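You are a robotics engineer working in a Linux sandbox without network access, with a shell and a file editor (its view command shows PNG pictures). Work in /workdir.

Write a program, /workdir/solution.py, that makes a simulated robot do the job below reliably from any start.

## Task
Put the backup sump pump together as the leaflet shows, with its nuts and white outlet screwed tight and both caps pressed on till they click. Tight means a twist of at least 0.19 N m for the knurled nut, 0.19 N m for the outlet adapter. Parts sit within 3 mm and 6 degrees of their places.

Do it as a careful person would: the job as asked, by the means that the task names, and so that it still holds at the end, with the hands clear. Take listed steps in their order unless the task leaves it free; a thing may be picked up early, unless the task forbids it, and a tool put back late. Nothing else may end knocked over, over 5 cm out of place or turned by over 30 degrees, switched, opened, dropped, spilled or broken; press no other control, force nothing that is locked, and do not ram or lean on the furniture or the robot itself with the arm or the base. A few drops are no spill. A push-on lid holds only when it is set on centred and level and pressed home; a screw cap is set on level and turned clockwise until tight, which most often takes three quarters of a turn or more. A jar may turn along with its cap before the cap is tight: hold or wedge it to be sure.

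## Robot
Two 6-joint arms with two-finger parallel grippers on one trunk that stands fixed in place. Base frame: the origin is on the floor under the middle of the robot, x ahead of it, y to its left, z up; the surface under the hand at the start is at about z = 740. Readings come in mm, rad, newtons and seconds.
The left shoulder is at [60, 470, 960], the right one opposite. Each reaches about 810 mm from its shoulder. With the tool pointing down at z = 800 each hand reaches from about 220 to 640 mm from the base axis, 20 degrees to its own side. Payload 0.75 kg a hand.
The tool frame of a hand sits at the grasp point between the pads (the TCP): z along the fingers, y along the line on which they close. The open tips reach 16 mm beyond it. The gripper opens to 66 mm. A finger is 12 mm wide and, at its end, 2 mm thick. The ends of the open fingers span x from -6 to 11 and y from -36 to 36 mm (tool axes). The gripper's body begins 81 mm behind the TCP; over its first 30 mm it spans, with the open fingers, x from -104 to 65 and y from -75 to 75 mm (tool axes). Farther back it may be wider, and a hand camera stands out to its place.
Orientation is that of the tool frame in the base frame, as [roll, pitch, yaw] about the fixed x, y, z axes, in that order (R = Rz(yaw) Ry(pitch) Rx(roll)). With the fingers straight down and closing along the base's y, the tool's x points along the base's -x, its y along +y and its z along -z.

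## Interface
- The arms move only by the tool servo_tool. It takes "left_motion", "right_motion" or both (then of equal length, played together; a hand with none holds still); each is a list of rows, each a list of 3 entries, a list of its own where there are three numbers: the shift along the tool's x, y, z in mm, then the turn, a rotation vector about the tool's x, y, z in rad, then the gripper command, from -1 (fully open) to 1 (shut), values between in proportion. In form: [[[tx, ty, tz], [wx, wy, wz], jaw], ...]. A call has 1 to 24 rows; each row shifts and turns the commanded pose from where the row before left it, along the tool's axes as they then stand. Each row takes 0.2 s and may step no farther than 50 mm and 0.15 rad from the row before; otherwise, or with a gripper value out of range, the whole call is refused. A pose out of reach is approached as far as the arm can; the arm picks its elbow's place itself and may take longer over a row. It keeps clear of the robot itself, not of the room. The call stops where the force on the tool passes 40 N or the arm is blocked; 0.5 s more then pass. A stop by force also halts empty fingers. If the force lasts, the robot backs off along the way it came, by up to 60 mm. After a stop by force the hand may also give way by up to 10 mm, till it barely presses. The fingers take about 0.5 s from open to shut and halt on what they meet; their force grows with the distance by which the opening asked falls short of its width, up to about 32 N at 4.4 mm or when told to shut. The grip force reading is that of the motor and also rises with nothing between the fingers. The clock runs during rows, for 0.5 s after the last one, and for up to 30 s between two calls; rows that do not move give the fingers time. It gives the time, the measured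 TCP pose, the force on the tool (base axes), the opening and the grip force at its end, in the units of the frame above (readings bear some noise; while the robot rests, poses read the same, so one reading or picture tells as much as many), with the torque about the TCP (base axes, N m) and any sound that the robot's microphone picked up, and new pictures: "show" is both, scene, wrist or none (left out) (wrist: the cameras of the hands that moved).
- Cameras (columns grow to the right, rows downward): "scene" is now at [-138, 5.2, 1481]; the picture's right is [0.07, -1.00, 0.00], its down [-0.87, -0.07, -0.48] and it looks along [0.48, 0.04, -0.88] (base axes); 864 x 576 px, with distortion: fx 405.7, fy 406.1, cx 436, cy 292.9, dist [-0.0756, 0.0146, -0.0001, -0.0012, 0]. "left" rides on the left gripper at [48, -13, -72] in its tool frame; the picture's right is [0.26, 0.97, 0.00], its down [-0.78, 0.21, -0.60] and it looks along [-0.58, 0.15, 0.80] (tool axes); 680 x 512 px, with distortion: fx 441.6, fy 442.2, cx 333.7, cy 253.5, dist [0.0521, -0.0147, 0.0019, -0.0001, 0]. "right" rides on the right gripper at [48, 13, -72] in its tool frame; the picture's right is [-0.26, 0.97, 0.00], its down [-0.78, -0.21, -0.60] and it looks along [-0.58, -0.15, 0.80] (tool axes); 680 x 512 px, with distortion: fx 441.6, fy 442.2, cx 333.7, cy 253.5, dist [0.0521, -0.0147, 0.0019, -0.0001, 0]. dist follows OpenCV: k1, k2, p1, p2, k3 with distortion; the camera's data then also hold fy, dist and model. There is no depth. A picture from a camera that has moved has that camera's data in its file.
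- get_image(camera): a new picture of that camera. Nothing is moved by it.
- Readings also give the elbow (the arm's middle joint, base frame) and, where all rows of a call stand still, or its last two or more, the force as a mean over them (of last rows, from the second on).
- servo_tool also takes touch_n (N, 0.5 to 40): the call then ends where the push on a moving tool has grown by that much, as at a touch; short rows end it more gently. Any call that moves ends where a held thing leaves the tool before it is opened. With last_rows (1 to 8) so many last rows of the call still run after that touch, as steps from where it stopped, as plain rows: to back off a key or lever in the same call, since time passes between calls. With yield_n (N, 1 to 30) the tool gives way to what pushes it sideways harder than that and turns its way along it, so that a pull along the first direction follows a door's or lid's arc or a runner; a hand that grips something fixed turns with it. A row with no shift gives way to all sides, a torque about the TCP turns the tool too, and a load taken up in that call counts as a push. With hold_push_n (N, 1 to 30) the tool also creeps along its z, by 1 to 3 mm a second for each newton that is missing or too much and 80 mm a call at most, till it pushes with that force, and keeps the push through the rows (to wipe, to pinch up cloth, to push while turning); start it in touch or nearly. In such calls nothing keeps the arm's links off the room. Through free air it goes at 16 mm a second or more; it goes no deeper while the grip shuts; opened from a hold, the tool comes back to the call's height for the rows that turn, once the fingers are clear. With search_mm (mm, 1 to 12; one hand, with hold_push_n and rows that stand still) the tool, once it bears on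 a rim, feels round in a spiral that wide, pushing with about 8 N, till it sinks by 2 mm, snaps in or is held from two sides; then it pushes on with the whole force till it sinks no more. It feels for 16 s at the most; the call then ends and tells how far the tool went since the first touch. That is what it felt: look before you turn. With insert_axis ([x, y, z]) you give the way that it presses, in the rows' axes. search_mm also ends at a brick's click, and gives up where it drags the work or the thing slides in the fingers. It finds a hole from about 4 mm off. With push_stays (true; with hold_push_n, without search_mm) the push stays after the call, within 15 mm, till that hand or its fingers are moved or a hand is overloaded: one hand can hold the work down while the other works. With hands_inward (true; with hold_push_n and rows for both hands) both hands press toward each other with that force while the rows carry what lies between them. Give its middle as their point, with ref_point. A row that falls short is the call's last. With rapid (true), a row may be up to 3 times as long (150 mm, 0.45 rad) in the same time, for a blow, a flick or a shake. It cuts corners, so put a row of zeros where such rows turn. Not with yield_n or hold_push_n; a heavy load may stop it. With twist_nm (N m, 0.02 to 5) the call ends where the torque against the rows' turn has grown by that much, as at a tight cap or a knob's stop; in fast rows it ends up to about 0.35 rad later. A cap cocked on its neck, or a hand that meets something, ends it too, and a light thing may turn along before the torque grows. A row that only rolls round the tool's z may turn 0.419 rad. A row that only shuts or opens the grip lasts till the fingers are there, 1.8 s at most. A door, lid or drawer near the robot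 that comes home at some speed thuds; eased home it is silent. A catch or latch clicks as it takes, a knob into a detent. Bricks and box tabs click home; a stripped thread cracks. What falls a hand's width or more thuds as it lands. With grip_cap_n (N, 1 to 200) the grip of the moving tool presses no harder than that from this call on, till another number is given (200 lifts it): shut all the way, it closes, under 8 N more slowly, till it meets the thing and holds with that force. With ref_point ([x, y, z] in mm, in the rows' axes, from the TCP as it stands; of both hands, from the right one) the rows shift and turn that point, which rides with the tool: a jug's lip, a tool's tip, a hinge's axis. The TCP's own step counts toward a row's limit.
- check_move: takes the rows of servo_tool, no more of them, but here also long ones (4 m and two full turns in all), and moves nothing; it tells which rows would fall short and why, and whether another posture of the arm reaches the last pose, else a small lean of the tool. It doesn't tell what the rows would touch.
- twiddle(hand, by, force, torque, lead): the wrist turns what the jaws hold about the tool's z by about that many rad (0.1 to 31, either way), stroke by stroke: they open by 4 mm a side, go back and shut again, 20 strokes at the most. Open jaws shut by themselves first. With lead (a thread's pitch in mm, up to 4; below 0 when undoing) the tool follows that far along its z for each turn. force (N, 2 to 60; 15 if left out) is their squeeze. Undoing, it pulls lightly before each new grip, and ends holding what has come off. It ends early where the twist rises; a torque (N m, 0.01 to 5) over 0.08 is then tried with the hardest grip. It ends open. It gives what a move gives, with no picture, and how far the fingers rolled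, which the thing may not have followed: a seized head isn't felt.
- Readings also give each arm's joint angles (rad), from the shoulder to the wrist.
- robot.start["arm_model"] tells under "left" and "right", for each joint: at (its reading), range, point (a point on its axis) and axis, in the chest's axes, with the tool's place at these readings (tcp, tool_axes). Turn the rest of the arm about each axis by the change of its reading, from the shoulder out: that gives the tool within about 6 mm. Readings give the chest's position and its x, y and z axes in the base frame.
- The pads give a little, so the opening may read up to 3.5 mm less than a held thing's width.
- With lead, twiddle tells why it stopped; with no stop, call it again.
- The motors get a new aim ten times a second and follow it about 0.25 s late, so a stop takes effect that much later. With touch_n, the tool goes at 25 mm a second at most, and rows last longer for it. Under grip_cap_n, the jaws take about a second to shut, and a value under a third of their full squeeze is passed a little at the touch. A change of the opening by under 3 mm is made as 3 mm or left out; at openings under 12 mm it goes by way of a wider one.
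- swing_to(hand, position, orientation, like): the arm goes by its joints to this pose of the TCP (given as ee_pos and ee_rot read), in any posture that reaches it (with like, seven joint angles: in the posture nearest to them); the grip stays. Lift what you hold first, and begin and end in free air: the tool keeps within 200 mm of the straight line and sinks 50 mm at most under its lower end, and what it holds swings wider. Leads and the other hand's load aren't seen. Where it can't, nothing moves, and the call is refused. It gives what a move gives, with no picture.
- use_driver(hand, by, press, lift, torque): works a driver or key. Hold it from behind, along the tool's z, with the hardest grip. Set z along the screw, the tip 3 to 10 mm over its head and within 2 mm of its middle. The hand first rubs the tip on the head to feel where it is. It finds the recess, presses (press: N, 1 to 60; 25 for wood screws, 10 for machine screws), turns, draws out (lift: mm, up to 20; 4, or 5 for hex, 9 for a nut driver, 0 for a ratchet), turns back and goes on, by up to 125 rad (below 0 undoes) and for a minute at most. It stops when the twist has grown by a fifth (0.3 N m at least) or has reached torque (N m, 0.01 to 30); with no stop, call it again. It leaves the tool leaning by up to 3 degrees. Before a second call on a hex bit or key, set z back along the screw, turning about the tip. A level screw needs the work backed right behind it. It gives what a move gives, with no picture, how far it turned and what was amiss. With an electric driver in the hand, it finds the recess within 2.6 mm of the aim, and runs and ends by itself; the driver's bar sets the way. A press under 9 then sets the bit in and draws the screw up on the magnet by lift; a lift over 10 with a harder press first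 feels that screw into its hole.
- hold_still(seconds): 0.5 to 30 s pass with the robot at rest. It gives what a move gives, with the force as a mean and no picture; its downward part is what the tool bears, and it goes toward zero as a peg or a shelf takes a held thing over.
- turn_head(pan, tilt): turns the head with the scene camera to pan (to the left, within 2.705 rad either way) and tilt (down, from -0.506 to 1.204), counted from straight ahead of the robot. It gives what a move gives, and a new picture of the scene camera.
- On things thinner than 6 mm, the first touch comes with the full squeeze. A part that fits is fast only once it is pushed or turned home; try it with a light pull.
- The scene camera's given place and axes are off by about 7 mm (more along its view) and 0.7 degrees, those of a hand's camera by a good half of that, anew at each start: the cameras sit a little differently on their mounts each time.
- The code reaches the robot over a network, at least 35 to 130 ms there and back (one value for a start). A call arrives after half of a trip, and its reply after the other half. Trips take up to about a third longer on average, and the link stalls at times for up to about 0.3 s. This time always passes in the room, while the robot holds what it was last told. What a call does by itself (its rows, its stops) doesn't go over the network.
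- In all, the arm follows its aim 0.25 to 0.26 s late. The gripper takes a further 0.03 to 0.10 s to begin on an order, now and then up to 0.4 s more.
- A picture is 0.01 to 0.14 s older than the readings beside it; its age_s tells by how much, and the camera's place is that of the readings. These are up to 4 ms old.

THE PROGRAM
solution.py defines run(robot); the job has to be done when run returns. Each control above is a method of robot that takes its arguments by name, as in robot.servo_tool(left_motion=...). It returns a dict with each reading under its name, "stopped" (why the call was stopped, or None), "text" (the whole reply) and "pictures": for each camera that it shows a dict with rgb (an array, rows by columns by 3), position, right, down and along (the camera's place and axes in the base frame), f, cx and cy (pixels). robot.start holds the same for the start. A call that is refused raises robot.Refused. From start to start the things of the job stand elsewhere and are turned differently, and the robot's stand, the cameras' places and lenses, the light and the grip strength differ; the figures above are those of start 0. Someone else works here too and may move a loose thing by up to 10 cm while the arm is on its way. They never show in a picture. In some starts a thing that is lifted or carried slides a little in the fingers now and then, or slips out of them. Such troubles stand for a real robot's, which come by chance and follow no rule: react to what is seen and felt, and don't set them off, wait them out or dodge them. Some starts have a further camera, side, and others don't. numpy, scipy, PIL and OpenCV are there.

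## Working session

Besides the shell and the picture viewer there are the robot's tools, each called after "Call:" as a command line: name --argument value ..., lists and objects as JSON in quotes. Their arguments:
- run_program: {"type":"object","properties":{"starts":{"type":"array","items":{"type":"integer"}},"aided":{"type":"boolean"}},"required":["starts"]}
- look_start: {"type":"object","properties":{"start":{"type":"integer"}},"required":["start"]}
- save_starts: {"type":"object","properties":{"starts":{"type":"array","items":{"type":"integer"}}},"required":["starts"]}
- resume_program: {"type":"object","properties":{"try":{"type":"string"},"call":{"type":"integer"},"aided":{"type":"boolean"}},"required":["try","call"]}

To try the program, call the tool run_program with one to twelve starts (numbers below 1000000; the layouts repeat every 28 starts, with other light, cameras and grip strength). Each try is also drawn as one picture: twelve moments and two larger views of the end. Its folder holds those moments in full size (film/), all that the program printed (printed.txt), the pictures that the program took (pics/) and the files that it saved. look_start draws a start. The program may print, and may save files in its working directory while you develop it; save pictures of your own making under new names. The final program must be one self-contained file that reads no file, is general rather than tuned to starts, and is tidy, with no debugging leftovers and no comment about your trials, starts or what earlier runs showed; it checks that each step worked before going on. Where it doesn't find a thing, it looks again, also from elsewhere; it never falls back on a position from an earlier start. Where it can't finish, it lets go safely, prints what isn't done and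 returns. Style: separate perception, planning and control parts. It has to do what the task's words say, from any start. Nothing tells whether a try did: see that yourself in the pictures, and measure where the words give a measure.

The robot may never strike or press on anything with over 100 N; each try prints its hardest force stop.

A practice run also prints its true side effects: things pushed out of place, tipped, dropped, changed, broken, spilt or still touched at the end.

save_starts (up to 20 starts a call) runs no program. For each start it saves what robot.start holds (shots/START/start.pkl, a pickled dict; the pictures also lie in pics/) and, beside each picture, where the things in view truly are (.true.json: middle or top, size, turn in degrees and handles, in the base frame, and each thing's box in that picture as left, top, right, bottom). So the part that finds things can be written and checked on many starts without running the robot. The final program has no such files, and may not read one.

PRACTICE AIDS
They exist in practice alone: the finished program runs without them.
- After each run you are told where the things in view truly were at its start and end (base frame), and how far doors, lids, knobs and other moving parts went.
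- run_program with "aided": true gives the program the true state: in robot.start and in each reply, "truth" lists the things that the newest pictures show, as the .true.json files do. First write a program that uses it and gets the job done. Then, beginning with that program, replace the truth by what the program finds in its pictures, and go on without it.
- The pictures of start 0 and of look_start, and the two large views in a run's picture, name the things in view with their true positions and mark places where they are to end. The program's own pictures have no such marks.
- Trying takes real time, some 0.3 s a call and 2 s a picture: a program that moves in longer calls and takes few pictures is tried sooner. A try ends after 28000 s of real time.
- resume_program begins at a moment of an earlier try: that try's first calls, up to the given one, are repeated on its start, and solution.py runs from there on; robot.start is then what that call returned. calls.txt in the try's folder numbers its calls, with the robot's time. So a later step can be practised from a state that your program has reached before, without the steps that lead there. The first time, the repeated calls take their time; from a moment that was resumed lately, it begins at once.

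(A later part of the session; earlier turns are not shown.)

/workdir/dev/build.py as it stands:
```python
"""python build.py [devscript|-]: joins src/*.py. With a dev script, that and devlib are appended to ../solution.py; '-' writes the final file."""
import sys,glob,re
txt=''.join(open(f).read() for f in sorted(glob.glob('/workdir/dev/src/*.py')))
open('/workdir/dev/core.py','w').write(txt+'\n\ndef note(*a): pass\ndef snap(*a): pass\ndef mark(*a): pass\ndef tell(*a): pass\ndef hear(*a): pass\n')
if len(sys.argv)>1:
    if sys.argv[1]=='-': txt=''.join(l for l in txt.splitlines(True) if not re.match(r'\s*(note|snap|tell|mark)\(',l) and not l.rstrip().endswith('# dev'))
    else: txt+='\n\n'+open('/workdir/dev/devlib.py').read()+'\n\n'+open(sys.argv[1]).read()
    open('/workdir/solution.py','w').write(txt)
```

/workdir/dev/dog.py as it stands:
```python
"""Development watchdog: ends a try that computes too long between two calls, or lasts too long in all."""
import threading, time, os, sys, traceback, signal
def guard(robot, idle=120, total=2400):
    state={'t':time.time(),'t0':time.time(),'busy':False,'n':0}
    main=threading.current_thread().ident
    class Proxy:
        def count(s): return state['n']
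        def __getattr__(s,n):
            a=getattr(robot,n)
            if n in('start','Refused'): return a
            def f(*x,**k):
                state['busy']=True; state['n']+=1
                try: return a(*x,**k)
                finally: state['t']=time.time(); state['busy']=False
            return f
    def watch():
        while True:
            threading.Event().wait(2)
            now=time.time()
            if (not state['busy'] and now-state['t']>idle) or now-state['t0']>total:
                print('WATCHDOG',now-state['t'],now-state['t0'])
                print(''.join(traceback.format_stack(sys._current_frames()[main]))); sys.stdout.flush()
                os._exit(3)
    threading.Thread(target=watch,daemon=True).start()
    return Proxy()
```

```bash
cd /workdir/dev/src; cat 60_control.py 70_skills.py
```

```text
# ======================================================================================
# Control: the arms
# ======================================================================================

class Drive:
    """Aims an arm's soft joints past their sag and their friction, and learns both as it goes."""
    STIFFNESS = np.array([43, 265, 227, 10.4, 37, 10.4])
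    SAG, SAG_PER_TORQUE = np.radians([(0, -0.48, -0.1, 0, 0.14, 0), (0, 0.12, 0, 0.9, 0.5, 0)])
    SLACK, SLACK_PER_TORQUE = np.radians([(0.11, 0, 0.39, 0.15, 0.19, 0.13), (0, 0.1, 0, 0, 0, 0)])

    def __init__(self):
        self.aim, self.adrift, self.opening, self.load = None, True, OPEN, 0.0
        self.way, self.learnt = np.ones(6), np.zeros((2, 6))

    def lag(self, joints, way):
        """How far the joints rest from their aim after they have moved this way."""
        torques, burden = gravity_torques(joints), load_torques(joints, self.load)
        slack = self.SLACK + self.SLACK_PER_TORQUE * np.abs(torques + burden)
        return self.SAG + self.SAG_PER_TORQUE * torques + burden / self.STIFFNESS - way * slack + np.where(way > 0, *self.learnt)

    def at_ease(self, joints):
        """The aim at which the joints stay where they are and push on nothing."""
        return joints - (self.lag(joints, 1) + self.lag(joints, -1)) / 2

    def aims_for(self, start, path):
        ways, turning_point = [], start
        for joints in path:
            moves = np.abs(joints - turning_point) > np.radians(0.07)
            self.way = np.where(moves, np.sign(joints - turning_point), self.way)
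            turning_point = np.where(moves, joints, turning_point)
            ways.append(self.way)
        return path - self.lag(path, np.array(ways))

    def bias_for(self, joints, force):
        """How far past their rest the joints are to be aimed for the fingertips to push with a force."""
        return force @ tip_motion(joints)[:3] / 1000 / self.STIFFNESS

    def learn(self, before, joints):
        surprise = np.clip(joints - self.aim - self.lag(joints, self.way), -0.02, 0.02)
        slid = (joints - before) * self.way > np.radians(0.1)
        surprise *= np.where(slid | (surprise * self.way < 0), 0.7, 0)
        self.learnt += surprise * np.where([self.way > 0, self.way < 0], 1, 0.6)

    def row(self, step=np.zeros(6)):
        return [step[:3].tolist(), step[3:].tolist(), float(np.clip(1 - 2 * self.opening / OPEN, -1, 1))]

    def rows_to(self, aims, pace):
        """Rows of the servo tool through these aims, with more put in where a step would be too long."""
        rows = []
        for aim in aims:
            for count in itertools.count(1):
                poses = link_frames(np.linspace(self.aim, aim, count + 1))[6]
                steps = np.array([to_twist(step) for step in inverse(poses[:-1]) @ poses[1:]])
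                if norm(steps[:, :3]).max() < (10 if self.load else 49 * pace) and norm(steps[:, 3:]).max() < 0.147 * pace:
                    break
            rows += map(self.row, steps)
            self.aim = aim
        return rows


class Rig:
    """The robot. Every reply goes into the world's estimate."""

    def __init__(self, robot, world):
        self.robot, self.world = robot, world
        self.drives = {hand: Drive() for hand in SIDE}
        self.stop, self.clicks = '', 0
        self.read(robot.start)

    def read(self, reply):
        self.reply = reply
        self.clicks += bool(re.search('heard:.*(snap|click)', reply['text']))
        hear(reply)  # dev
        for hand in SIDE:
            tool = shift(np.array(reply[hand + '_ee_pos']) - SHOULDER[hand])
            tool[:3, :3] = Rotation.from_euler('xyz', reply[hand + '_ee_rot']).as_matrix()
            self.world.moved(hand, joints_for(tool), reply[hand + '_gripper_width'])

    def anchor(self, hand):
        """Make the robot's aim a known one, where the arm now is."""
        drive, joints = self.drives[hand], self.world.arms[hand].joints
        drive.aim, drive.adrift = drive.at_ease(joints), False
        tool = shift(SHOULDER[hand]) @ link_frames(drive.aim)[6]
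        try:
            self.read(self.robot.swing_to(hand=hand, position=tool[:3, 3].tolist(), like=list(self.reply[hand + '_joint angles']),
                                          orientation=Rotation.from_matrix(tool[:3, :3]).as_euler('xyz').tolist()))
            note('  anchor', self.reply['stopped'], np.degrees(self.world.arms[hand].joints - joints), 'F', self.reply[hand + '_ft_force'], 'M', self.reply[hand + '_moment'])
        except self.robot.Refused as refusal:
            note('REFUSED', refusal)
            drive.aim = joints

    def play(self, hand, aims=(), opening=None, still=0, show=False, **options):
        """Set the fingers to an opening, if one is given, and send the hand through the aims. False if it was stopped."""
        drive, rows = self.drives[hand], []
        if opening is not None:
            drive.opening = opening
            rows.append(drive.row())
        rows += drive.rows_to(aims, 3 if options.get('rapid') else 1) + [drive.row()] * still
        for first in range(0, len(rows), 24):
            shown = {'show': 'wrist'} if show and first + 24 >= len(rows) else {}
            self.read(self.robot.servo_tool(**{hand + '_motion': rows[first:first + 24]}, **shown, **options))
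            self.stop = self.reply['stopped'] or ''
            if self.stop or 'short' in self.reply['text'] or 'out of reach' in self.reply['text']:
                self.last = self.reply  # dev
                note('  stop', self.stop[:110] or self.reply['text'].split('\n')[-3:], 'F', self.reply[hand + '_ft_force'], 'M', self.reply[hand + '_moment'])
                self.anchor(hand)
                drive.adrift = True
                return False
        return True

    def follow(self, hand, path, free=True, **options):
        """Lead the joints along a path of readings. Only a free move tells about the sag and the friction."""
        drive, arm = self.drives[hand], self.world.arms[hand]
        before = arm.joints if len(path) < 4 else path[-4]
        done = self.play(hand, drive.aims_for(arm.joints, path), **options)
        if done and free:
            drive.learn(before, arm.joints)
        return done

    def glide(self, hand, tool, step=12.0, **options):
        """Move the tool straight to a pose, or as near as it reaches, by this many mm a row."""
        arm = self.world.arms[hand]
        return self.follow(hand, arm.readings_for(between(arm.tool(), within_reach(arm, tool), step))[0], **options)

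    def ease(self, hand, **options):
        """Stop pushing."""
        drive = self.drives[hand]
        self.play(hand, np.linspace(drive.aim, drive.at_ease(self.world.arms[hand].joints), 4)[1:], **options)

    def picture(self, hand):
        """The picture of the last reply, or a new one."""
        data = self.reply.get('pictures', {}).pop(hand, None) or self.robot.get_image(camera=hand)['pictures'][hand]
        return Picture(data)


# ======================================================================================
# Control: looking and handling
# ======================================================================================

class Setback(Exception):
    """A step did not go as planned. The place, if one is given, has to be looked at anew."""

    def __init__(self, message, place=None):
        super().__init__(message)
        self.place = place


class Scout:
    """Moves the hands about and keeps the world's estimate true to their pictures."""

    def __init__(self, robot):
        self.world = World(['housing', 'rack'] + [seat.name for seat in SEATS])
        self.housing, self.arms = self.world['housing'], self.world.arms
        self.rig, self.bench = Rig(robot, self.world), Bench()

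    def space(self, *but, other=None):
        return Space(self.world, self.bench, but, other=other)

    def held(self, hand):
        return next((thing for thing in self.world.known() if thing.carrier is self.arms[hand]), None)

    def travel(self, hand, tool, show=False):
        arm, thing = self.arms[hand], self.held(hand)
        if self.rig.drives[hand].adrift:
            self.rig.anchor(hand)
        spheres = hand_spheres(hand, max(arm.width, self.rig.drives[hand].opening))
        if thing:
            spheres = np.vstack([spheres, part_spheres(thing.shape, thing.local)])
        path = plan_path(self.space(other=OTHER[hand]), arm, within_reach(arm, tool), spheres)
        if not self.rig.follow(hand, path, still=2 * show, show=show):
            raise Setback(f'the {hand} arm was stopped on its way', arm.tool()[:3, 3])

    def rise(self, hand, height, **options):
        return self.rig.glide(hand, lift(height) @ self.arms[hand].tool(), **options)

    def park(self, hand):
        place = np.array([250, 370 * SIDE[hand], 1040])
        if norm(self.arms[hand].tool()[:3, 3] - place) > 40:
            self.travel(hand, shift(place) @ pointing(bearing(place - SHOULDER[hand]), 0))

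    def make_way(self, hand):
        self.park(OTHER[hand])

    def settle(self, hand, goal, point, tolerance):
        """Nudge the tool till a point that rides on it is where the goal has it."""
        for _ in range(4):
            miss = spot(self.arms[hand].tool(), point) - spot(goal, point)
            note('  settle', miss)
            if norm(miss * (1, 1, 0.4)) < tolerance:
                break
            self.rig.glide(hand, goal)

    def look(self, hand, *wanted):
        """Refine the estimate by a new picture. Returns the wanted things that it does not bear out."""
        picture = self.world.develop(hand, self.rig.picture(hand))
        mark(self, hand, picture)
        seen = self.world.observe(hand, picture, wanted)
        unseen = [thing for thing in wanted if thing not in seen and not self.world.regain(hand, picture, thing)]
        snap(self, hand, picture, seen, [thing for thing in wanted if thing not in seen and thing not in unseen])
        return unseen

    def expect(self, hand, *wanted):
        for thing in self.look(hand, *wanted):
            raise Setback(f'the {thing.name} is not seen where it should be', thing.place)

    def study(self, hand, picture, least=0.0):
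        """Go over a picture for what has gone from its place and for what is still to be found."""
        world = self.world
        mark(self, hand, picture)
        seen = world.observe(hand, world.develop(hand, picture))
        for thing in world.known():
            if thing.misses >= 2 and thing.carrier is None and not (thing.name == 'rack' and world['rod'].carrier):
                note('lost', thing.name)
                world.lose(thing)
        seen += find_missing(world, hand, picture, least)
        if world['motor'] in seen and world['motor'].carrier is None:
            turn_motor_by_pins(world, hand, picture, world['motor'])
        snap(self, hand, picture, seen)

    def survey(self):
        """Learn how the cameras sit and how the arms err, and find the bench top and all the parts."""
        shots = []
        for hand in SIDE:
            self.rig.anchor(hand)
            self.park(hand)
        for hand, arm in self.arms.items():
            pictures = []
            for (x, y), *way in FIRST_VIEWS:
                self.travel(hand, viewing(hand, np.array([x, y * SIDE[hand], TABLE]), *way), show=True)
                pictures.append(self.rig.picture(hand))
                shots.append((hand, arm.joints, pictures[-1]))
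            arm.mount, arm.window = fit_mount(hand, pictures[:4]), pictures[-1]
            self.park(hand)
        for least in (15, 0):
            for hand, joints, picture in shots:
                self.world.moved(hand, joints, OPEN)
                self.study(hand, picture, least)
                if not least:
                    self.bench.add(self.world, hand, picture)
        self.rig.read(self.rig.reply)
        self.bench.update(self.world)
        self.search(least=3)

    def search(self, near=None, least=0):
        """Look from new places, at least that often, till all things are found."""
        last = None
        for count in range(24):
            missing = [thing.name for thing in self.world.things if thing.local is None]
            if not missing and count >= least:
                return
            interest = self.bench.interest(near)
            views = {hand: best_view(self.space(), hand, arm.window, interest) for hand, arm in self.arms.items()
                     if not self.held(hand)}
            last = hand = max(views, key=lambda hand: views[hand][0] * (1.4 if hand == last else 1))
            note('search', missing, hand, views[hand][0], views[hand][1][:3, 3])
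            self.make_way(hand)
            self.rig.drives[hand].opening = OPEN
            self.travel(hand, views[hand][1], show=True)
            picture = self.rig.picture(hand)
            self.study(hand, picture)
            self.bench.add(self.world, hand, picture)
            self.bench.update(self.world)
        raise Setback('not found: ' + ', '.join(missing))


class Handler(Scout):
    """Picks parts up, sets them down, passes them from hand to hand, and drags the housing."""

    def reach_for(self, hand, thing, hold):
        """Bring the open fingers round a part along their own line, looking on the way."""
        above = thing.shape.height - spot(hold, PAD_TIP)[2]
        above = min(above, 28) if thing.name == 'housing' else above
        self.rig.drives[hand].opening = GRIPS[thing.name].opening
        self.travel(hand, thing.pose @ hold @ lift(-above - 45), show=True)
        for back, step in ((above + 8, 12), (0, 7)):
            self.expect(hand, thing)
            if not self.rig.glide(hand, thing.pose @ hold @ lift(-back), step, still=1, show=True):
                raise Setback(f'the fingers met something on their way to the {thing.name}', thing.place)
        self.look(hand, thing)
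        self.settle(hand, thing.pose @ hold, PAD_TIP, 1.3)

    def pinch(self, hand, thing):
        grip = GRIPS[thing.name]
        self.rig.play(hand, opening=0)
        note('  shut', thing.name, self.arms[hand].width, self.rig.reply[hand + '_finger_force'])
        if not grip.fits(self.arms[hand].width):
            self.rig.play(hand, opening=grip.opening)
            raise Setback(f'the fingers did not get the {thing.name}', thing.place)

    def take(self, hand, thing, hold):
        """Shut the fingers on a part, which they centre between them."""
        self.reach_for(hand, thing, hold)
        self.pinch(hand, thing)
        tool = self.arms[hand].tool()
        aside = (inverse(tool) @ thing.pose @ hold)[1, 3]
        self.world.put(thing, shift(-aside * tool[:3, 1]) @ thing.pose, spread_of(1.0, 1.0, 0.025, 0.025), self.arms[hand])

    def check_hold(self, hand, thing, *others):
        """Look at a held part, which may have slid in the fingers or out of them."""
        if not GRIPS[thing.name].fits(self.arms[hand].width):
            raise Setback(f'the {thing.name} is not in the hand', thing.place)
        self.world.let_slide(thing)
        for unseen in self.look(hand, thing, *others):
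            if unseen is thing or unseen.misses:
                raise Setback(f'the {unseen.name} is not seen where it should be', unseen.place)

    def take_weight(self, hand, thing):
        """Let the arm bear a heavy part, after sliding it nearer if the shoulder could not lift it from where it stands."""
        arm, drive, mass = self.arms[hand], self.rig.drives[hand], GRIPS[thing.name].mass
        offset = plan_slide(self.space(), arm, thing)
        goal, drive.load = shift(offset) @ arm.tool(), mass / 2
        for _ in range(4):
            note('  slide', offset, 'torque', shoulder_torque(arm.joints, mass), 'left', goal[:3, 3] - arm.tool()[:3, 3])
            if norm((goal - arm.tool())[:2, 3]) < 12:
                break
            self.rig.glide(hand, goal, 6, free=False, still=1)
        drive.load = mass

    def pick(self, hand, thing, hold):
        self.make_way(hand)
        self.take(hand, thing, hold)
        if GRIPS[thing.name].mass:
            self.take_weight(hand, thing)
        self.rise(hand, 40, step=10, still=1, show=True)
        self.check_hold(hand, thing)
        note('  in hand', to_twist(thing.local @ hold) * (1, 1, 1, 57, 57, 57))

    def let_go(self, hand, thing, pose, covariance, carrier=None):
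        """Open the fingers, take the part as left at a pose, and rise to look at it."""
        above = thing.shape.height - spot(inverse(thing.local), PAD_TIP)[2]
        self.rig.play(hand, opening=GRIPS[thing.name].width + 9)
        self.rig.drives[hand].load = 0.0
        self.world.put(thing, pose, covariance, carrier)
        self.rise(hand, above + 12, still=1, show=True)
        self.expect(hand, thing)

    def set_down(self, hand, thing, site):
        spin = best_spin(self.space(), hand, thing, site, 40)
        if spin is None:
            raise Setback(f'the {thing.name} cannot be set down as it is held')
        self.travel(hand, site @ lift(35) @ spin @ inverse(thing.local), show=True)
        self.check_hold(hand, thing)
        self.rig.glide(hand, site @ lift(-1.5) @ spin @ inverse(thing.local), 6, free=False)
        pose = shift((*thing.place[:2], TABLE)) @ turn(Z, bearing(thing.pose[:3, 0]))
        self.let_go(hand, thing, pose, spread_of(2.0, 0.3, 0.003, 0.03))

    def hand_over(self, giver, thing, to_go):
        """Pass a part to the other hand in the air."""
        taker = OTHER[giver]
        cost, pose, hold = plan_meeting(self.space(), thing, giver, inverse(thing.local), to_go)
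        note('  meeting', cost, pose is not None and (pose[:3, 3], np.degrees(tilt_of(pose)), np.degrees(np.pi - tilt_of(hold))))
        if np.isinf(cost):
            raise Setback(f'the {thing.name} cannot be passed on as it is held')
        self.travel(giver, pose @ inverse(thing.local), show=True)
        self.check_hold(giver, thing)
        self.take(taker, thing, hold)
        self.rig.play(giver, opening=GRIPS[thing.name].width + 12)
        self.rig.glide(giver, self.arms[giver].tool() @ lift(-65))
        self.park(giver)
        self.check_hold(taker, thing)
        note('  in hand', to_twist(thing.local @ hold) * (1, 1, 1, 57, 57, 57))

    def tug(self, hand, direction):
        """Draw the pinched housing a little way, by the wrist and the waist alone: the other joints' friction would stop the call."""
        rig, arm, drive = self.rig, self.arms[hand], self.rig.drives[hand]
        joints, start = arm.joints, spot(arm.tool(), PAD_TIP)
        motion, used, stroke = tip_motion(joints), [0, 3, 4, 5], np.zeros(6)
        demands = np.array([motion[0], motion[1], motion[5], heading(joints[0]) @ motion[3:]])
        stroke[used] = np.linalg.solve(demands[:, used], np.r_[40 * direction[:2], 0, 0])
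        force = np.where(stroke == 0, *[drive.bias_for(joints, pull * direction + 9 * UP) for pull in (4, 9)])
        rig.play(hand, [drive.at_ease(joints) + gone * stroke + share * force
                        for gone, share in ((0, 0.4), (0, 0.8), (0.2, 1), (0.4, 1), (0.6, 1), (0.8, 1), (1, 1))], still=1)
        rig.ease(hand)
        gone = (spot(arm.tool(), PAD_TIP) - start) * (1, 1, 0)
        rig.play(hand, opening=GRIPS['housing'].opening, show=True)
        self.world.put(self.housing, shift(gone) @ self.housing.pose, spread_of(5, 0.3, 0.003, 0.08))
        self.expect(hand, self.housing)
        note('  tug', hand, np.degrees(bearing(direction)), 'gone', gone, 'now', self.housing.place, np.degrees(bearing(self.housing.pose[:3, 0])))

    def draw_near(self):
        """Drag the housing to where the hands can work on it, moving aside the parts that are in its way."""
        at_wall, hold = None, None
        for _ in range(30):
            tugs, blockers = plan_drag(self.world, self.bench)
            note('drag plan', [(hand[0], int(np.degrees(bearing(direction)))) for hand, direction, _ in tugs], [thing.name for thing in blockers])
            hand, direction, _ = tugs[0] if tugs and not blockers else (None,) * 3
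            last, hold = hold, hand and plan_tug(self.space(), hand, direction, hold if hand == at_wall else None)
            if at_wall and (hand != at_wall or hold is None or norm(spot(hold, PAD_TIP) - spot(last, PAD_TIP)) > 25
                            or hold[:3, 1] @ last[:3, 1] < 0.9):
                self.rise(at_wall, 45)
                at_wall = None
            if blockers:
                leg = plan_clearing(self.world, self.bench, blockers[0], tugs)
                if np.isinf(leg.cost):
                    raise Setback(f"the {blockers[0].name} cannot be taken out of the housing's way")
                self.pick(leg.hand, blockers[0], leg.hold)
                self.set_down(leg.hand, blockers[0], leg.site)
                continue
            if hold is None:
                return
            if at_wall:
                self.rig.glide(hand, self.housing.pose @ hold, 7, still=1)
            else:
                self.make_way(hand)
                self.reach_for(hand, self.housing, hold)
            at_wall = hand
            self.pinch(hand, self.housing)
            self.tug(hand, direction)
        raise Setback('the housing does not come within reach')
```

```bash
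cd /workdir/dev/src; cat 80_job.py; cat ../devlib.py; cat ../lg; cat ../t18.py
```

```text
# ======================================================================================
# Control: putting the pump together
# ======================================================================================

SNUG_TWIST, TIGHT_TWIST, SURE_TWIST = 0.15, 0.215, 0.29
FINE_TURN, SHORT_TURN = 0.12, 0.42


class Fitter(Handler):
    """Seats the parts, screws them tight and presses them on."""

    def site(self, seat):
        return self.world[seat.base].pose @ shift(seat.place)

    def offset(self, thing, seat):
        """Where a part's foot is, seen from its seat."""
        return spot(inverse(self.site(seat)), thing.place)

    def fetch(self, thing, seat):
        """Get a part into a hand that can bring it to its seat. Returns that hand."""
        leg = None
        for _ in range(8):
            space, goal, rise = self.space(), self.site(seat) @ lift(seat.release), seat.entry + 25 - seat.release
            if not thing.in_hand:
                leg = plan_route(space, thing, goal, rise)
                if np.isinf(leg.cost):
                    raise Setback(f'no way is found to bring the {thing.name} to its place', thing.place)
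                self.pick(leg.hand, thing, leg.hold)
                continue
            hand = thing.carrier.hand
            if leg and leg.to == 'bench':
                self.set_down(hand, thing, leg.site)
            elif (not leg or leg.to == 'goal') and best_spin(space, hand, thing, goal, rise) is not None:
                return hand
            elif thing.name in IN_RACK or leg and leg.to == 'hand':
                self.hand_over(hand, thing, delivery_costs(space, thing, goal, rise))
            else:
                self.set_aside(hand, thing)
            leg = None
        raise Setback(f'the {thing.name} does not get nearer to its place')

    def set_aside(self, hand, thing):
        """Put a held part down on the nearest free spot."""
        space = self.space()
        for site in free_spots(space, thing, lambda points: norm(points - thing.place), 20):
            site = site @ turn(Z, bearing(thing.pose[:3, 0]))
            if best_spin(space, hand, thing, site, 40) is not None:
                return self.set_down(hand, thing, site)
        raise Setback(f'there is no room to put the {thing.name} down')

    def insert(self, hand, thing, seat):
        """Bring a held part down into its seat and leave it there."""
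        rig, base = self.rig, self.world[seat.base]
        spin = best_spin(self.space(), hand, thing, self.site(seat) @ lift(seat.release), seat.entry + 25 - seat.release)

        def goal(height):
            return self.site(seat) @ lift(height) @ spin @ inverse(thing.local)

        def lower(height, step):
            rig.glide(hand, goal(height), step, free=False, still=1, show=True)
            self.world.let_slide(thing)
            self.check_hold(hand, thing)
            note('  lowered', height, to_twist(inverse(self.site(seat) @ spin) @ thing.pose) * (1, 1, 1, 57, 57, 57), rig.reply[hand + '_ft_force'])
            tell(self, thing.name, seat.base)
            return self.offset(thing, seat)[2]

        self.make_way(hand)
        self.travel(hand, goal(seat.entry + 35), show=True)
        self.check_hold(hand, thing, self.housing)
        for _ in range(5):
            for height in (14, 4):
                rig.glide(hand, goal(seat.entry + height), 8, still=1, show=True)
                self.check_hold(hand, thing)
                note('  at', to_twist(inverse(self.site(seat) @ spin) @ thing.pose) * (1, 1, 1, 57, 57, 57))
            self.settle(hand, goal(seat.entry + 3), thing.local[:3, 3], 0.7)
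            height = lower(max(seat.entry - 9, seat.release - 2), 4)
            if height < max(seat.entry - 3.5, seat.release + 1):
                break
        else:
            raise Setback(f'the {thing.name} does not go in', thing.place)
        if seat.entry - 9 > seat.release - 2:
            height = lower(seat.release - 2, 6)
        if seat.clicks or height > seat.release + 1.5 and not seat.pitch:
            self.press(hand, thing, seat)
        height = self.offset(thing, seat)[2] if seat.pitch else 0
        self.let_go(hand, thing, self.site(seat) @ lift(height) @ spin, spread_of(0.5, 3.0, 0.02, 0.02), base)
        if seat.pitch and abs(self.offset(thing, seat)[2] - seat.release) < 2:
            self.world.put(thing, self.site(seat) @ lift(seat.release), spread_of(0.3, 0.05, 0.01, 0.02), base)
        note('  rests', to_twist(inverse(self.site(seat) @ spin) @ thing.pose) * (1, 1, 1, 57, 57, 57))
        tell(self, thing.name, seat.base)

    def press(self, hand, thing, seat):
        """Push a held part down harder and harder, till it clicks or is home."""
        rig, arm, drive = self.rig, self.arms[hand], self.rig.drives[hand]
        aim, joints, clicks = drive.aim, arm.joints, rig.clicks
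        for force in range(4, 41, 4):
            done = rig.play(hand, [aim + drive.bias_for(joints, -push * UP) for push in (force - 2, force)], still=1)
            note('  press', force, 'F', rig.reply[hand + '_ft_force'], 'foot', self.offset(thing, seat), 'w', arm.width, 'clicks', rig.clicks - clicks)
            if not done or rig.clicks > clicks or not seat.clicks and force >= 16:
                break
        if done:
            rig.play(hand, np.linspace(drive.aim, aim, 4)[1:])

    def run_down(self, thing, seat):
        """Turn a part down its thread stroke by stroke, in short turns near the end, till it resists."""
        turner = Turner(self, thing, seat)
        for count in range(60):
            near = turner.height() < 0.35 + 0.45 * seat.pitch
            twist = turner.stroke(turner.sweep, SHORT_TURN if near else turner.sweep, SNUG_TWIST)
            turner.go_back(look=twist > SNUG_TWIST or count % 4 == 3)
            if near and twist > SNUG_TWIST:
                return self.rise(turner.hand, 35)
        raise Setback(f'the {thing.name} does not screw down', thing.place)

    def tighten(self, thing, seat):
        """Turn a part that has been run down, in fine steps, till it withstands the twist that makes it tight."""
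        turner = Turner(self, thing, seat)
        for wanted in np.maximum(SURE_TWIST - 0.015 * np.arange(10), TIGHT_TWIST):
            twist = turner.stroke(min(turner.sweep, 6 * FINE_TURN), FINE_TURN, wanted)
            turner.go_back(look=True)
            if twist > wanted:
                return self.rise(turner.hand, 35)
        raise Setback(f'the {thing.name} does not get tight')


class Turner:
    """A hand that has been brought round a screw part, to turn it in strokes."""

    def __init__(self, fitter, thing, seat):
        self.fitter, self.rig, self.thing, self.seat, self.grip = fitter, fitter.rig, thing, seat, GRIPS[thing.name]
        _, self.hand, holds = plan_stroke(fitter.space(thing), thing.name, fitter.site(seat) @ lift(2))
        if self.hand is None:
            raise Setback(f'the fingers have no room to turn the {thing.name}')
        note('  strokes', self.hand, len(holds), np.degrees(np.pi - tilt_of(holds[0])))
        self.arm, self.hold, self.sweep = fitter.arms[self.hand], holds[0], STROKE_STEP * (len(holds) - 1)
        self.top_speed = 0.42 if tilt_of(self.hold) > 3.1 else 0.2
        fitter.make_way(self.hand)
        self.rig.drives[self.hand].opening = self.grip.width + 8
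        fitter.travel(self.hand, lift(30) @ self.tool(0.0), show=True)
        fitter.expect(self.hand, thing)
        self.rig.glide(self.hand, self.tool(0.0), 6, still=1, show=True)
        fitter.expect(self.hand, thing)

    def height(self):
        return np.clip(self.fitter.offset(self.thing, self.seat)[2], 0, self.seat.entry)

    def tool(self, angles):
        return self.fitter.site(self.seat) @ lift(self.height()) @ turn(Z, -angles) @ self.hold

    def angle(self):
        """How far along the stroke the hand is."""
        return self.sweep / 2 - wrap(bearing((inverse(self.tool(self.sweep / 2) @ inverse(self.hold)) @ self.arm.tool() @ inverse(self.hold))[:3, 0]))

    def turn_to(self, end, step, **options):
        start, step = self.angle(), min(step, self.top_speed)
        path = self.arm.readings_for(self.tool(np.linspace(start, end, int(np.ceil(abs(end - start) / step)) + 1)))[0]
        return self.rig.follow(self.hand, path, rapid=step > 0.145, **options)

    def twist(self):
        """The twist in N m with which the part resists."""
        return self.rig.reply[self.hand + '_moment'] @ link_frames(self.arm.joints)[6][:3, :3] @ self.hold[2, :3]

    def stroke(self, length, piece, limit):
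        """Shut the fingers and turn them clockwise piece by piece, till the twist passes a limit. Returns the last twist."""
        thing, start = self.thing, self.height()
        for count, end in enumerate(np.linspace(0, length, int(np.ceil(length / piece)) + 1)[1:]):
            done = self.turn_to(end, 0.14 if piece <= SHORT_TURN else self.top_speed, free=False, opening=None if count else 0)
            note('  stroke', 'h', start, 'angle', np.degrees(self.angle()), 'w', self.arm.width, 'twist', self.twist(), 'lag %.2f' % (10.4 * (self.rig.drives[self.hand].aim - self.arm.joints)[5]), 'F', self.rig.reply[self.hand + '_ft_force'], 'off', spot(inverse(self.fitter.site(self.seat)) @ self.arm.tool(), (1.5, 0, 16 - self.grip.depth)))
            if not done or not self.grip.fits(self.arm.width):
                thing.local = lift(min(0, 0.5 - start)) @ thing.local
                raise Setback(f'the fingers lost the {thing.name} while turning it')
            if self.twist() > limit:
                break
        drop = np.clip(self.seat.pitch * self.angle() / (2 * np.pi), 0, start)
        thing.local = lift(-drop) @ thing.local
        self.fitter.world.loosen(thing, spread_of(0.02, 0.02, 0.002, 0))
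        return self.twist()

    def go_back(self, look):
        self.turn_to(0.0, self.top_speed, opening=self.grip.width + 8, show=look)
        if look:
            self.fitter.expect(self.hand, self.thing)
            tell(self.fitter, self.thing.name, 'motor')


class Job(Fitter):
    """Goes through the leaflet step by step, and picks up again after a setback."""

    def __init__(self, robot):
        super().__init__(robot)
        self.parts = {}

    def part_for(self, index):
        """The part for a seat: of like parts, the one that is easiest to bring there."""
        if index not in self.parts:
            seat, space = SEATS[index], self.space()
            spare = [thing for thing in self.world.things if thing.name == seat.name and thing not in self.parts.values()]
            goal, rise = self.site(seat) @ lift(seat.release), seat.entry + 25 - seat.release
            self.parts[index] = spare[0] if len(spare) == 1 else min(spare, key=lambda thing: plan_route(space, thing, goal, rise).cost)
        return self.parts[index]

    def is_home(self, thing, seat):
        offset = self.offset(thing, seat)
        return (thing.carrier is self.world[seat.base] and norm(offset[:2]) < 2.5
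                and offset[2] < (seat.release + 3 if seat.pitch else 2.2))

    def fit(self, index):
        seat, thing = SEATS[index], self.part_for(index)
        note('=====', seat.name)
        if not self.is_home(thing, seat):
            self.insert(self.fetch(thing, seat), thing, seat)
        if not self.is_home(thing, seat):
            raise Setback(f'the {thing.name} is not home', thing.place)
        if seat.pitch:
            self.run_down(thing, seat)

    def fasten(self, index):
        note('===== tighten', SEATS[index].name, index)
        self.tighten(self.parts[index], SEATS[index])

    def recover(self, setback):
        """Find out what the hands hold, get them clear, and look anew at the place of a setback."""
        for hand, arm in self.arms.items():
            thing = self.held(hand)
            if thing and not GRIPS[thing.name].fits(arm.width):
                self.world.lose(thing)
            if not self.held(hand):
                self.rig.drives[hand].load = 0.0
            if not self.held(hand) and self.rig.drives[hand].opening == 0:
                self.rig.play(hand, opening=arm.width + 10)
            if arm.tool()[2, 3] < TABLE + 220:
                self.rise(hand, 60)
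        if setback.place is not None:
            self.bench.searched[:] = 0
            self.search(np.r_[setback.place[:2], TABLE], least=2)

    def persist(self, step, *arguments):
        setback = None
        for _ in range(5):
            try:
                if setback:
                    self.recover(setback)
                return step(*arguments)
            except Setback as newest:
                note('SETBACK', newest)
                setback = newest
        raise setback

    def steps(self):
        """The steps of the job. Like screw parts are all run down first, and then tightened in two rounds."""
        steps = [(self.draw_near,)]
        for name, group in itertools.groupby(range(len(SEATS)), lambda index: SEATS[index].name):
            group = list(group)
            steps += [(self.fit, index) for index in group]
            if SEATS[group[0]].pitch:
                steps += [(self.fasten, index) for index in group[::-1] * min(len(group), 2)]
        return steps

    def assemble(self):
        self.persist(self.survey)
        for step in self.steps():
            self.persist(*step)


def run(robot):
    Job(robot).assemble()
"""Development helpers, put in front of a dev script."""
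import sys,pickle,time,os,json,re; sys.path.insert(0,'/workdir/dev')
from dog import guard
from lay import things as true_things
np.set_printoptions(precision=1,suppress=True,linewidth=200,legacy='1.25')
SHORT={'pump housing':'housing','impeller shaft':'shaft','impeller':'impeller','seal ring':'ring','pump motor':'motor','check poppet':'poppet','riser pipe':'riser','float rod':'rod','float bumper':'bumper','float':'float','knurled nut':'nut','terminal cap':'cap','outlet adapter':'adapter','float stop':'stop'}
DEV={'n':0,'log':None,'w':None,'t0':time.time()}
def note(*a):
    if DEV['log'] is None: DEV['log']=open('log.txt','w')
    w=DEV['w'];c=w.rig.reply.get('clock',0) if w else 0
    print('%6.1f'%c,*(['[real %d]'%(time.time()-DEV['t0'])] if str(a[0]).startswith(('==','CHECK')) else []),*[round(x,2) if isinstance(x,float) else x for x in a],file=DEV['log'],flush=True)
def true_pose(t):
    n=SHORT[t['name']];off={'housing':(6,0),'motor':(0,10.2)}.get(n,(0,0));M=shift(t['centre'])@turn(Z,np.radians(t['yaw']))@shift((-off[0],-off[1],-SHAPES[n].height/2))
    if t['tilt']==0: M[2,3]=t['foot_top_z'][0]
    return M
def hear(r):
    for l in r['text'].split('\n'):
        if re.search('sound|click|thud|crack|heard',l): note('  HEARD',l[:150])
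def snap(w,hand,pic,seen,regained=()):
    DEV['n']+=1;os.makedirs('ov',exist_ok=True)
    im=np.ascontiguousarray((255*(pic.rgb[...,::-1]/255.)**.75).astype(np.uint8));sc=w.world.scene(hand);kn=w.world.known()
    for k,(sh,M) in enumerate(sc):
        if M[2,3]<-50: continue
        try: uv=visible_edges(pic,sh,M,[])[1]
        except Exception: continue
        for p in uv[::2]: cv2.circle(im,tuple(np.rint(p*4).astype(int)),3,(0,255,0) if kn[k] in seen else (255,255,0) if kn[k] in regained else (0,0,255),-1,cv2.LINE_AA,2)
    cv2.putText(im,'%d %s %.0f'%(DEV['n'],hand,w.rig.reply['clock']),(5,22),0,.7,(0,255,255),2)
    cv2.imwrite('ov/%03d.jpg'%DEV['n'],im)
    if regained: note('  REGAINED',*[t.name for t in regained])
    note('    pic',DEV['n'],hand,'seen',*[t.name for t in seen],'| miss',*[f'{t.name}{t.misses}' for t in kn if t.misses])
def tell(w,*names):
    T=w.rig.reply.get('truth') or []
    H=[t for t in T if t['name']=='pump housing'];B=inverse(true_pose(H[0])) if H else np.eye(4)
    for t in T:
        if SHORT.get(t['name']) in names and (not H or norm((B@true_pose(t))[:2,3])<140): note('   TRUE',t['name'],'in housing' if H else 'base',(B@true_pose(t))[:3,3],'foot',t['foot_top_z'],'tilt',t['tilt'],'yaw',t['yaw'])
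def layout_of(robot):
    c=[t['centre'] for t in robot.start['truth']]
    return max(range(28),key=lambda s:sum(t['centre'] in c for t in true_things(s)))
def dump_world(W):
    idx=lambda c: None if c is None else c.hand if isinstance(c,ArmModel) else W.things.index(c)
    return dict(cov=W.covariance.copy(),arms={h:{k:v for k,v in a.__dict__.items() if k!='window'} for h,a in W.arms.items()},
                things=[dict({k:v for k,v in t.__dict__.items() if k not in('shape','carrier')},carrier=idx(t.carrier)) for t in W.things])
def load_world(W,d):
    W.covariance=d['cov'].copy()
    for h,a in W.arms.items(): a.__dict__.update(d['arms'][h]);a.errors=a.errors.copy()
    for t,e in zip(W.things,d['things']):
        t.__dict__.update(e);c=e['carrier'];t.carrier=None if c is None else W.arms[c] if isinstance(c,str) else W.things[c]
def mark(w,hand,pic):
    os.makedirs('ov',exist_ok=True)
    pickle.dump((hand,dict(pic.data,rgb=cv2.imencode('.png',np.ascontiguousarray(pic.data['rgb']))[1]),dump_world(w.world),w.rig.reply.get('truth')),open('ov/%03d.pkl'%(DEV['n']+1),'wb'))
def key_of(r): return '%.1f_%.0f_%.0f'%(r['clock'],r['left_ee_pos'][1]*10,r['right_ee_pos'][1]*10)
def checkpoint(w,label,**extra):
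    """Takes a hold_still call as a point to resume from."""
    w.rig.read(w.rig.robot.hold_still(seconds=0.5));os.makedirs('/workdir/dev/ck',exist_ok=True)
    plain={k:v for k,v in w.__dict__.items() if isinstance(v,(int,float,str,np.ndarray,tuple,set))}
    pickle.dump(dict(world=dump_world(w.world),bench=w.bench.__dict__,drives={h:d.__dict__ for h,d in w.rig.drives.items()},plain=plain,extra=extra,parts={k:w.world.things.index(t) for k,t in w.parts.items()},
                     windows={h:dict(a.window.data) for h,a in w.arms.items()},calls=w.rig.robot.count()+DEV.get('calls',0)),open('/workdir/dev/ck/%s.pkl'%key_of(w.rig.reply),'wb'))
    note('CHECKPOINT',label,'call',w.rig.robot.count()+DEV.get('calls',0),key_of(w.rig.reply))
def restore(w,key):
    key=min((f[:-4] for f in os.listdir('/workdir/dev/ck')),key=lambda k:norm((np.array(k.split('_'),float)-np.array(key.split('_'),float))*(100,1,1)))
    d=pickle.load(open('/workdir/dev/ck/%s.pkl'%key,'rb'));load_world(w.world,d['world']);w.bench.__dict__.update(d['bench']);w.__dict__.update(d['plain']);DEV['calls']=d['calls']
    w.parts={k:w.world.things[i] for k,i in d['parts'].items()}
    for h in SIDE:
        w.rig.drives[h].__dict__.update(d['drives'][h]);a=w.arms[h];a.window=Picture(d['windows'][h]);a.window.hide_fingers(a.mount,OPEN)
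    return d['extra']
def begin(robot,cls=None):
    w=DEV['w']=(cls or Job)(robot)
    if robot.start['clock']>0: return w,restore(w,key_of(robot.start))
    w.persist(w.survey);checkpoint(w,'survey');return w,{}
def compare(w,s):
    T=[t for t in true_things(s) if t['name'] in SHORT]
    for th in w.world.known():
        if th.name!='rack': M=min((true_pose(t) for t in T if SHORT[t['name']]==th.name),key=lambda M:norm(M[:3,3]-th.place));note('  est-true',th.name,th.place-M[:3,3],'' if th.shape.round else np.degrees(wrap(bearing(th.pose[:3,0])-bearing(M[:3,0]))))

def say(w,r,hand):
    note('  reply',r['stopped'],'|',' / '.join(l for l in r['text'].split('\n') if not l.startswith(('left_','right_','chest','clock','head'))),'F',r[hand+'_ft_force'],'M',r[hand+'_moment'],'w',r[hand+'_gripper_width'],'q',np.degrees(w.arms[hand].joints))
#!/bin/bash
# lg [run] : log without the per-fit lines
d=$(ls -d /workdir/runs/${1:-}* | tail -1); grep -v -E '^ *[0-9.]* {7,}' $d/log.txt | cut -c1-${W:-230}
"""Offline walk through the plans of all layouts."""
from vis import *
import core,maps
def world_of(s):
    w=World(['housing','rack']+[t.name for t in SEATS]);T=[t for t in true_things(s) if t['name'] in SHORT];used=set()
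    for t in T:
        th=next(x for x in w.things if x.name==SHORT[t['name']] and not x.known);w.put(th,true_pose(t),np.eye(6))
    sh=w['shaft'].place;w.put(w['rack'],shift((sh[0],sh[1]-60,740))@turn(Z,np.pi/2),np.eye(6))
    for k,th in enumerate(w.things):
        if not th.known: w.put(th,shift((sh[0]+60,330+40*(k%3),740)),np.eye(6));print('   (made up',th.name,')')
    for h,a in w.arms.items(): a.joints=a.readings_for(shift((250,370*SIDE[h],1040))@pointing(-.5*SIDE[h],0))[0]
    b=Bench();x,y=b.points[...,0],b.points[...,1];b.views+=1;b.votes+=(x>sh[0]-340)&(x<sh[0]+195)&(y>-520)&(y<680);b.update(w)
    return w,b
if __name__=='__main__':
  ims=[]
  for s in [int(a) for a in sys.argv[2:]] or range(28):
    w,b=world_of(s);H=w['housing'];t0=time.time();log='';P0=H.place.copy();moved=[]
    for k in range(20):
        tugs,blockers=plan_drag(w,b)
        if not tugs: break
        if blockers:
            leg=plan_clearing(w,b,blockers[0],tugs);log+=' [%s %s %.1f]'%(blockers[0].name,leg.hand,leg.cost)
            if np.isinf(leg.cost): break
            moved.append((blockers[0].place.copy(),leg.site[:3,3]));w.put(blockers[0],leg.site,np.eye(6));continue
        hand,u,pose=tugs[0];hold=plan_tug(Space(w,b),hand,u);log+=' '+hand[0]+('%d'%np.degrees(bearing(u))) +('!' if hold is None else '')
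        w.put(H,pose,np.eye(6))
    print(s,P0[:2].round(),'->',H.place[:2].round(),log,'%.1fs'%(time.time()-t0))
    def ex(im):
        for x,y,i,o,lo,hi in H.shape.solids: cv2.circle(im,maps.px(spot(H.pose,(x,y,0))),max(2,int(o*maps.S)),(200,0,200),1,cv2.LINE_AA)
        for a,c in moved: cv2.arrowedLine(im,maps.px(a),maps.px(c),(200,0,200),1,cv2.LINE_AA)
    ims.append(maps.draw(s,ex))
    if sys.argv[1]=='all':
        out='    ';t0=time.time()
        for seat,th in zip(SEATS,w.things[2:]):
            site=w[seat.base].pose@shift(seat.place);out+=' '+seat.name[:3]+':'
            for k in range(3):
                leg=plan_route(Space(w,b),th,site@lift(seat.release),seat.entry+25-seat.release)
                if np.isinf(leg.cost): out+='INF!!';break
                out+='%s%d%s'%(leg.hand[0],np.degrees(np.pi-tilt_of(leg.hold)),{'goal':'=','bench':'>','hand':'H'}[leg.to])
                if leg.to!='bench': out+='%.0f'%leg.cost;break
                w.put(th,leg.site,np.eye(6))
            w.put(th,site,np.eye(6),w[seat.base])
            if seat.pitch:
                c,h,holds=plan_stroke(Space(w,b,[th]),th.name,site@lift(2));out+='(%s)'%('NONE!!' if h is None else '%s%d/%d'%(h[0],5*len(holds)-5,np.degrees(np.pi-tilt_of(holds[0]))))
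        print(out,'%.0fs'%(time.time()-t0))
  while len(ims)%3: ims.append(ims[0]*0)
  cv2.imwrite('/workdir/view/a.png',np.vstack([np.hstack(ims[i:i+3]) for i in range(0,len(ims),3)]))
```

```bash
cd /workdir/dev; nproc; free -g | head -2; cat maps.py | head -60; cat ed.py; python build.py; (time OMP_NUM_THREADS=1 python t18.py all 6 8 10 16 20 22 24 4 5) 2>&1 | tail -40
```

```text
2
               total        used        free      shared  buff/cache   available
Mem:               3           0           3           0           0           3
from vis import *
import sys
COL={'housing':(60,60,60),'motor':(60,140,40),'ring':(0,0,220),'impeller':(0,200,230),'nut':(200,100,100),'float':(0,120,255),'stop':(0,0,200),'bumper':(0,0,0),'cap':(30,30,30),'adapter':(180,180,180),'riser':(120,120,120),'poppet':(255,0,0),'rod':(0,140,170),'shaft':(150,150,150)}
S=.42
def px(p): return (int((620-p[1])*S),int((800-p[0])*S))
def draw(s,extra=None):
    im=np.full((int(640*S),int(1200*S),3),245,np.uint8)
    T=[t for t in true_things(s) if t['name'] in SHORT]
    for h in SIDE:
        for r,c in((520,(150,220,150)),(600,(200,200,150)),(745,(200,170,230))): cv2.circle(im,px(SHOULDER[h]),int(r*S),c,1,cv2.LINE_AA)
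    for t in T:
        n=SHORT[t['name']];M=true_pose(t)
        for x,y,i,o,lo,hi in SHAPES[n].solids: cv2.circle(im,px(spot(M,(x,y,0))),max(2,int(o*S)),COL[n],1 if n in('ring','housing') else -1,cv2.LINE_AA)
        if n=='shaft': e=M[0,3]-340;cv2.line(im,px((e,620)),px((e,-580)),(0,0,0),1)
    cv2.putText(im,str(s),(4,20),0,.7,(0,0,0),2);cv2.rectangle(im,(0,0),im.shape[1::-1],(0,0,0),1)
    if extra: extra(im)
    return im
if __name__=='__main__':
    L=[int(a) for a in sys.argv[1:]];ims=[draw(s) for s in L]
    while len(ims)%3: ims.append(ims[0]*0)
    cv2.imwrite('/workdir/view/a.png',np.vstack([np.hstack(ims[i:i+3]) for i in range(0,len(ims),3)]))
def sub(f,a,b,n=1):
    f='/workdir/dev/src/'+f if not f.startswith('/') else f
    import glob; f=glob.glob(f+'*')[0]
    s=open(f).read(); assert s.count(a)==n,(f,a,s.count(a)); open(f,'w').write(s.replace(a,b))
def span(f,a,b,new):
    import glob; f=glob.glob('/workdir/dev/src/'+f+'*')[0]
    s=open(f).read(); i=s.index(a); j=s.index(b,i) if b else len(s); open(f,'w').write(s[:i]+new+s[j:])
6 [513.  69.] -> [450. 125.]  [nut left 0.5] l138 l138 l138 0.4s
     sha:r44=4 imp:l0=0 rin:l0=19 mot:l27=7 nut:l18=2(l100/0) nut:l10=1(l120/0) nut:l0=0(l120/0) pop:INF!! ada:r0>l0=0(l140/0) ris:r0>l0=0 rod:r29=3 bum:l27=3 flo:r27=2 cap:l0=1 sto:l18=1 2s
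8 [505. 120.] -> [439. 172.]  [nut left 0.4] l141 l141 l141 0.5s
     sha:INF!! imp:l0=0 rin:l0=19 mot:l10=3 nut:l0=0(l120/0) nut:l34=3(l100/0) nut:r34=3(l120/0) pop:l10=2 ada:r27=2(l140/0) ris:r27=2 rod:r44H11 bum:INF!! flo:r0>l0=0 cap:l0=1 sto:l10=1 3s
10 [578.  56.] -> [404. 137.]  [bumper left 0.8] [nut left 0.0] [nut left 0.6] [nut left 0.4] l141 l141 l141 l167 l166 l164 l163 1.5s
     sha:r34=3 imp:l0=0 rin:l0=19 mot:l29=7 nut:l0=0(l120/0) nut:l14=1(l100/0) nut:l10=0(l120/0) pop:r10=2 ada:r10=1(l140/0) ris:l18=1 rod:r44H12 bum:l14=4 flo:r0>l10=1 cap:INF!! sto:r10>l0=0 3s
16 [583. -45.] -> [382.  28.]  [nut left 0.4] [nut right 1.6] [nut left 0.2] [stop left 2.4] r-166 r-165 r-164 r-163 l127 l127 l127 l127 l153 3.8s
     sha:r18=1 imp:l0=0 rin:l0=18 mot:l27=11 nut:r18=2(l80/10) nut:l0=0(l100/0) nut:l0=0(l120/0) pop:r0=2 ada:r14=1(r140/0) ris:r0=0 rod:r44=3 bum:r40>l34=4 flo:r29>l27=4 cap:INF!! sto:l0=0 2s
20 [595.  62.] -> [478. 156.]  l168 l167 l166 l113 l114 l115 0.3s
     sha:r44H42 imp:l0=0 rin:l0=19 mot:l27=7 nut:l10=1(l120/0) nut:l27=2(l100/0) nut:l0=0(l120/0) pop:INF!! ada:r27=2(l140/10) ris:r29=2 rod:r44H11 bum:r0>l27=3 flo:r10>l0=0 cap:l34=4 sto:l0=0 4s
22 [629. 106.] -> [480. 174.]  [nut left 0.2] [nut left 0.0] [nut left 0.0] l147 l147 l147 l173 l172 l144 1.1s
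     sha:INF!! imp:l0=0 rin:l0=18 mot:l44=12 nut:l0=0(l120/0) nut:l0=0(l100/0) nut:l0=0(l120/0) pop:INF!! ada:r27=2(l140/0) ris:r44=3 rod:r44H12 bum:r18>l27=3 flo:r10>l27=2 cap:l34=4 sto:l18=2 2s
24 [449.  92.] -> [409. 131.]  l135 l135 0.2s
     sha:r34=4 imp:l27=2 rin:l0=19 mot:l29=5 nut:INF!!(l100/0) nut:l10=1(l120/0) nut:r44=3(l120/0) pop:l40=5 ada:r0>l0=0(l140/0) ris:r0>l10=0 rod:r29=2 bum:r27=3 flo:r27=2 cap:l0=1 sto:r27=2 2s
4 [546. 139.] -> [494. 202.]  l119 l120 l148 0.2s
     sha:r44H42 imp:l0=0 rin:l0=19 mot:l18=3 nut:l40=3(l120/0) nut:l27=2(l100/0) nut:l34=3(l120/0) pop:r40=5 ada:l10=1(l140/0) ris:r44=3 rod:r44H11 bum:r0>l27=3 flo:r0>l0=0 cap:l0=1 sto:l27=2 3s
5 [516. 117.] -> [450. 168.]  [nut left 0.5] l142 l142 l142 0.5s
     sha:r44H42 imp:l0=0 rin:l0=19 mot:l18=3 nut:l34=3(l120/0) nut:l0=0(l100/0) nut:l0=0(l120/0) pop:r29=4 ada:r34=2(l140/0) ris:l18=1 rod:r44H11 bum:r0>l27=3 flo:r0>l0=0 cap:l27=3 sto:l34=3 3s

real	0m32.681s
user	0m32.431s
sys	0m0.132s
```

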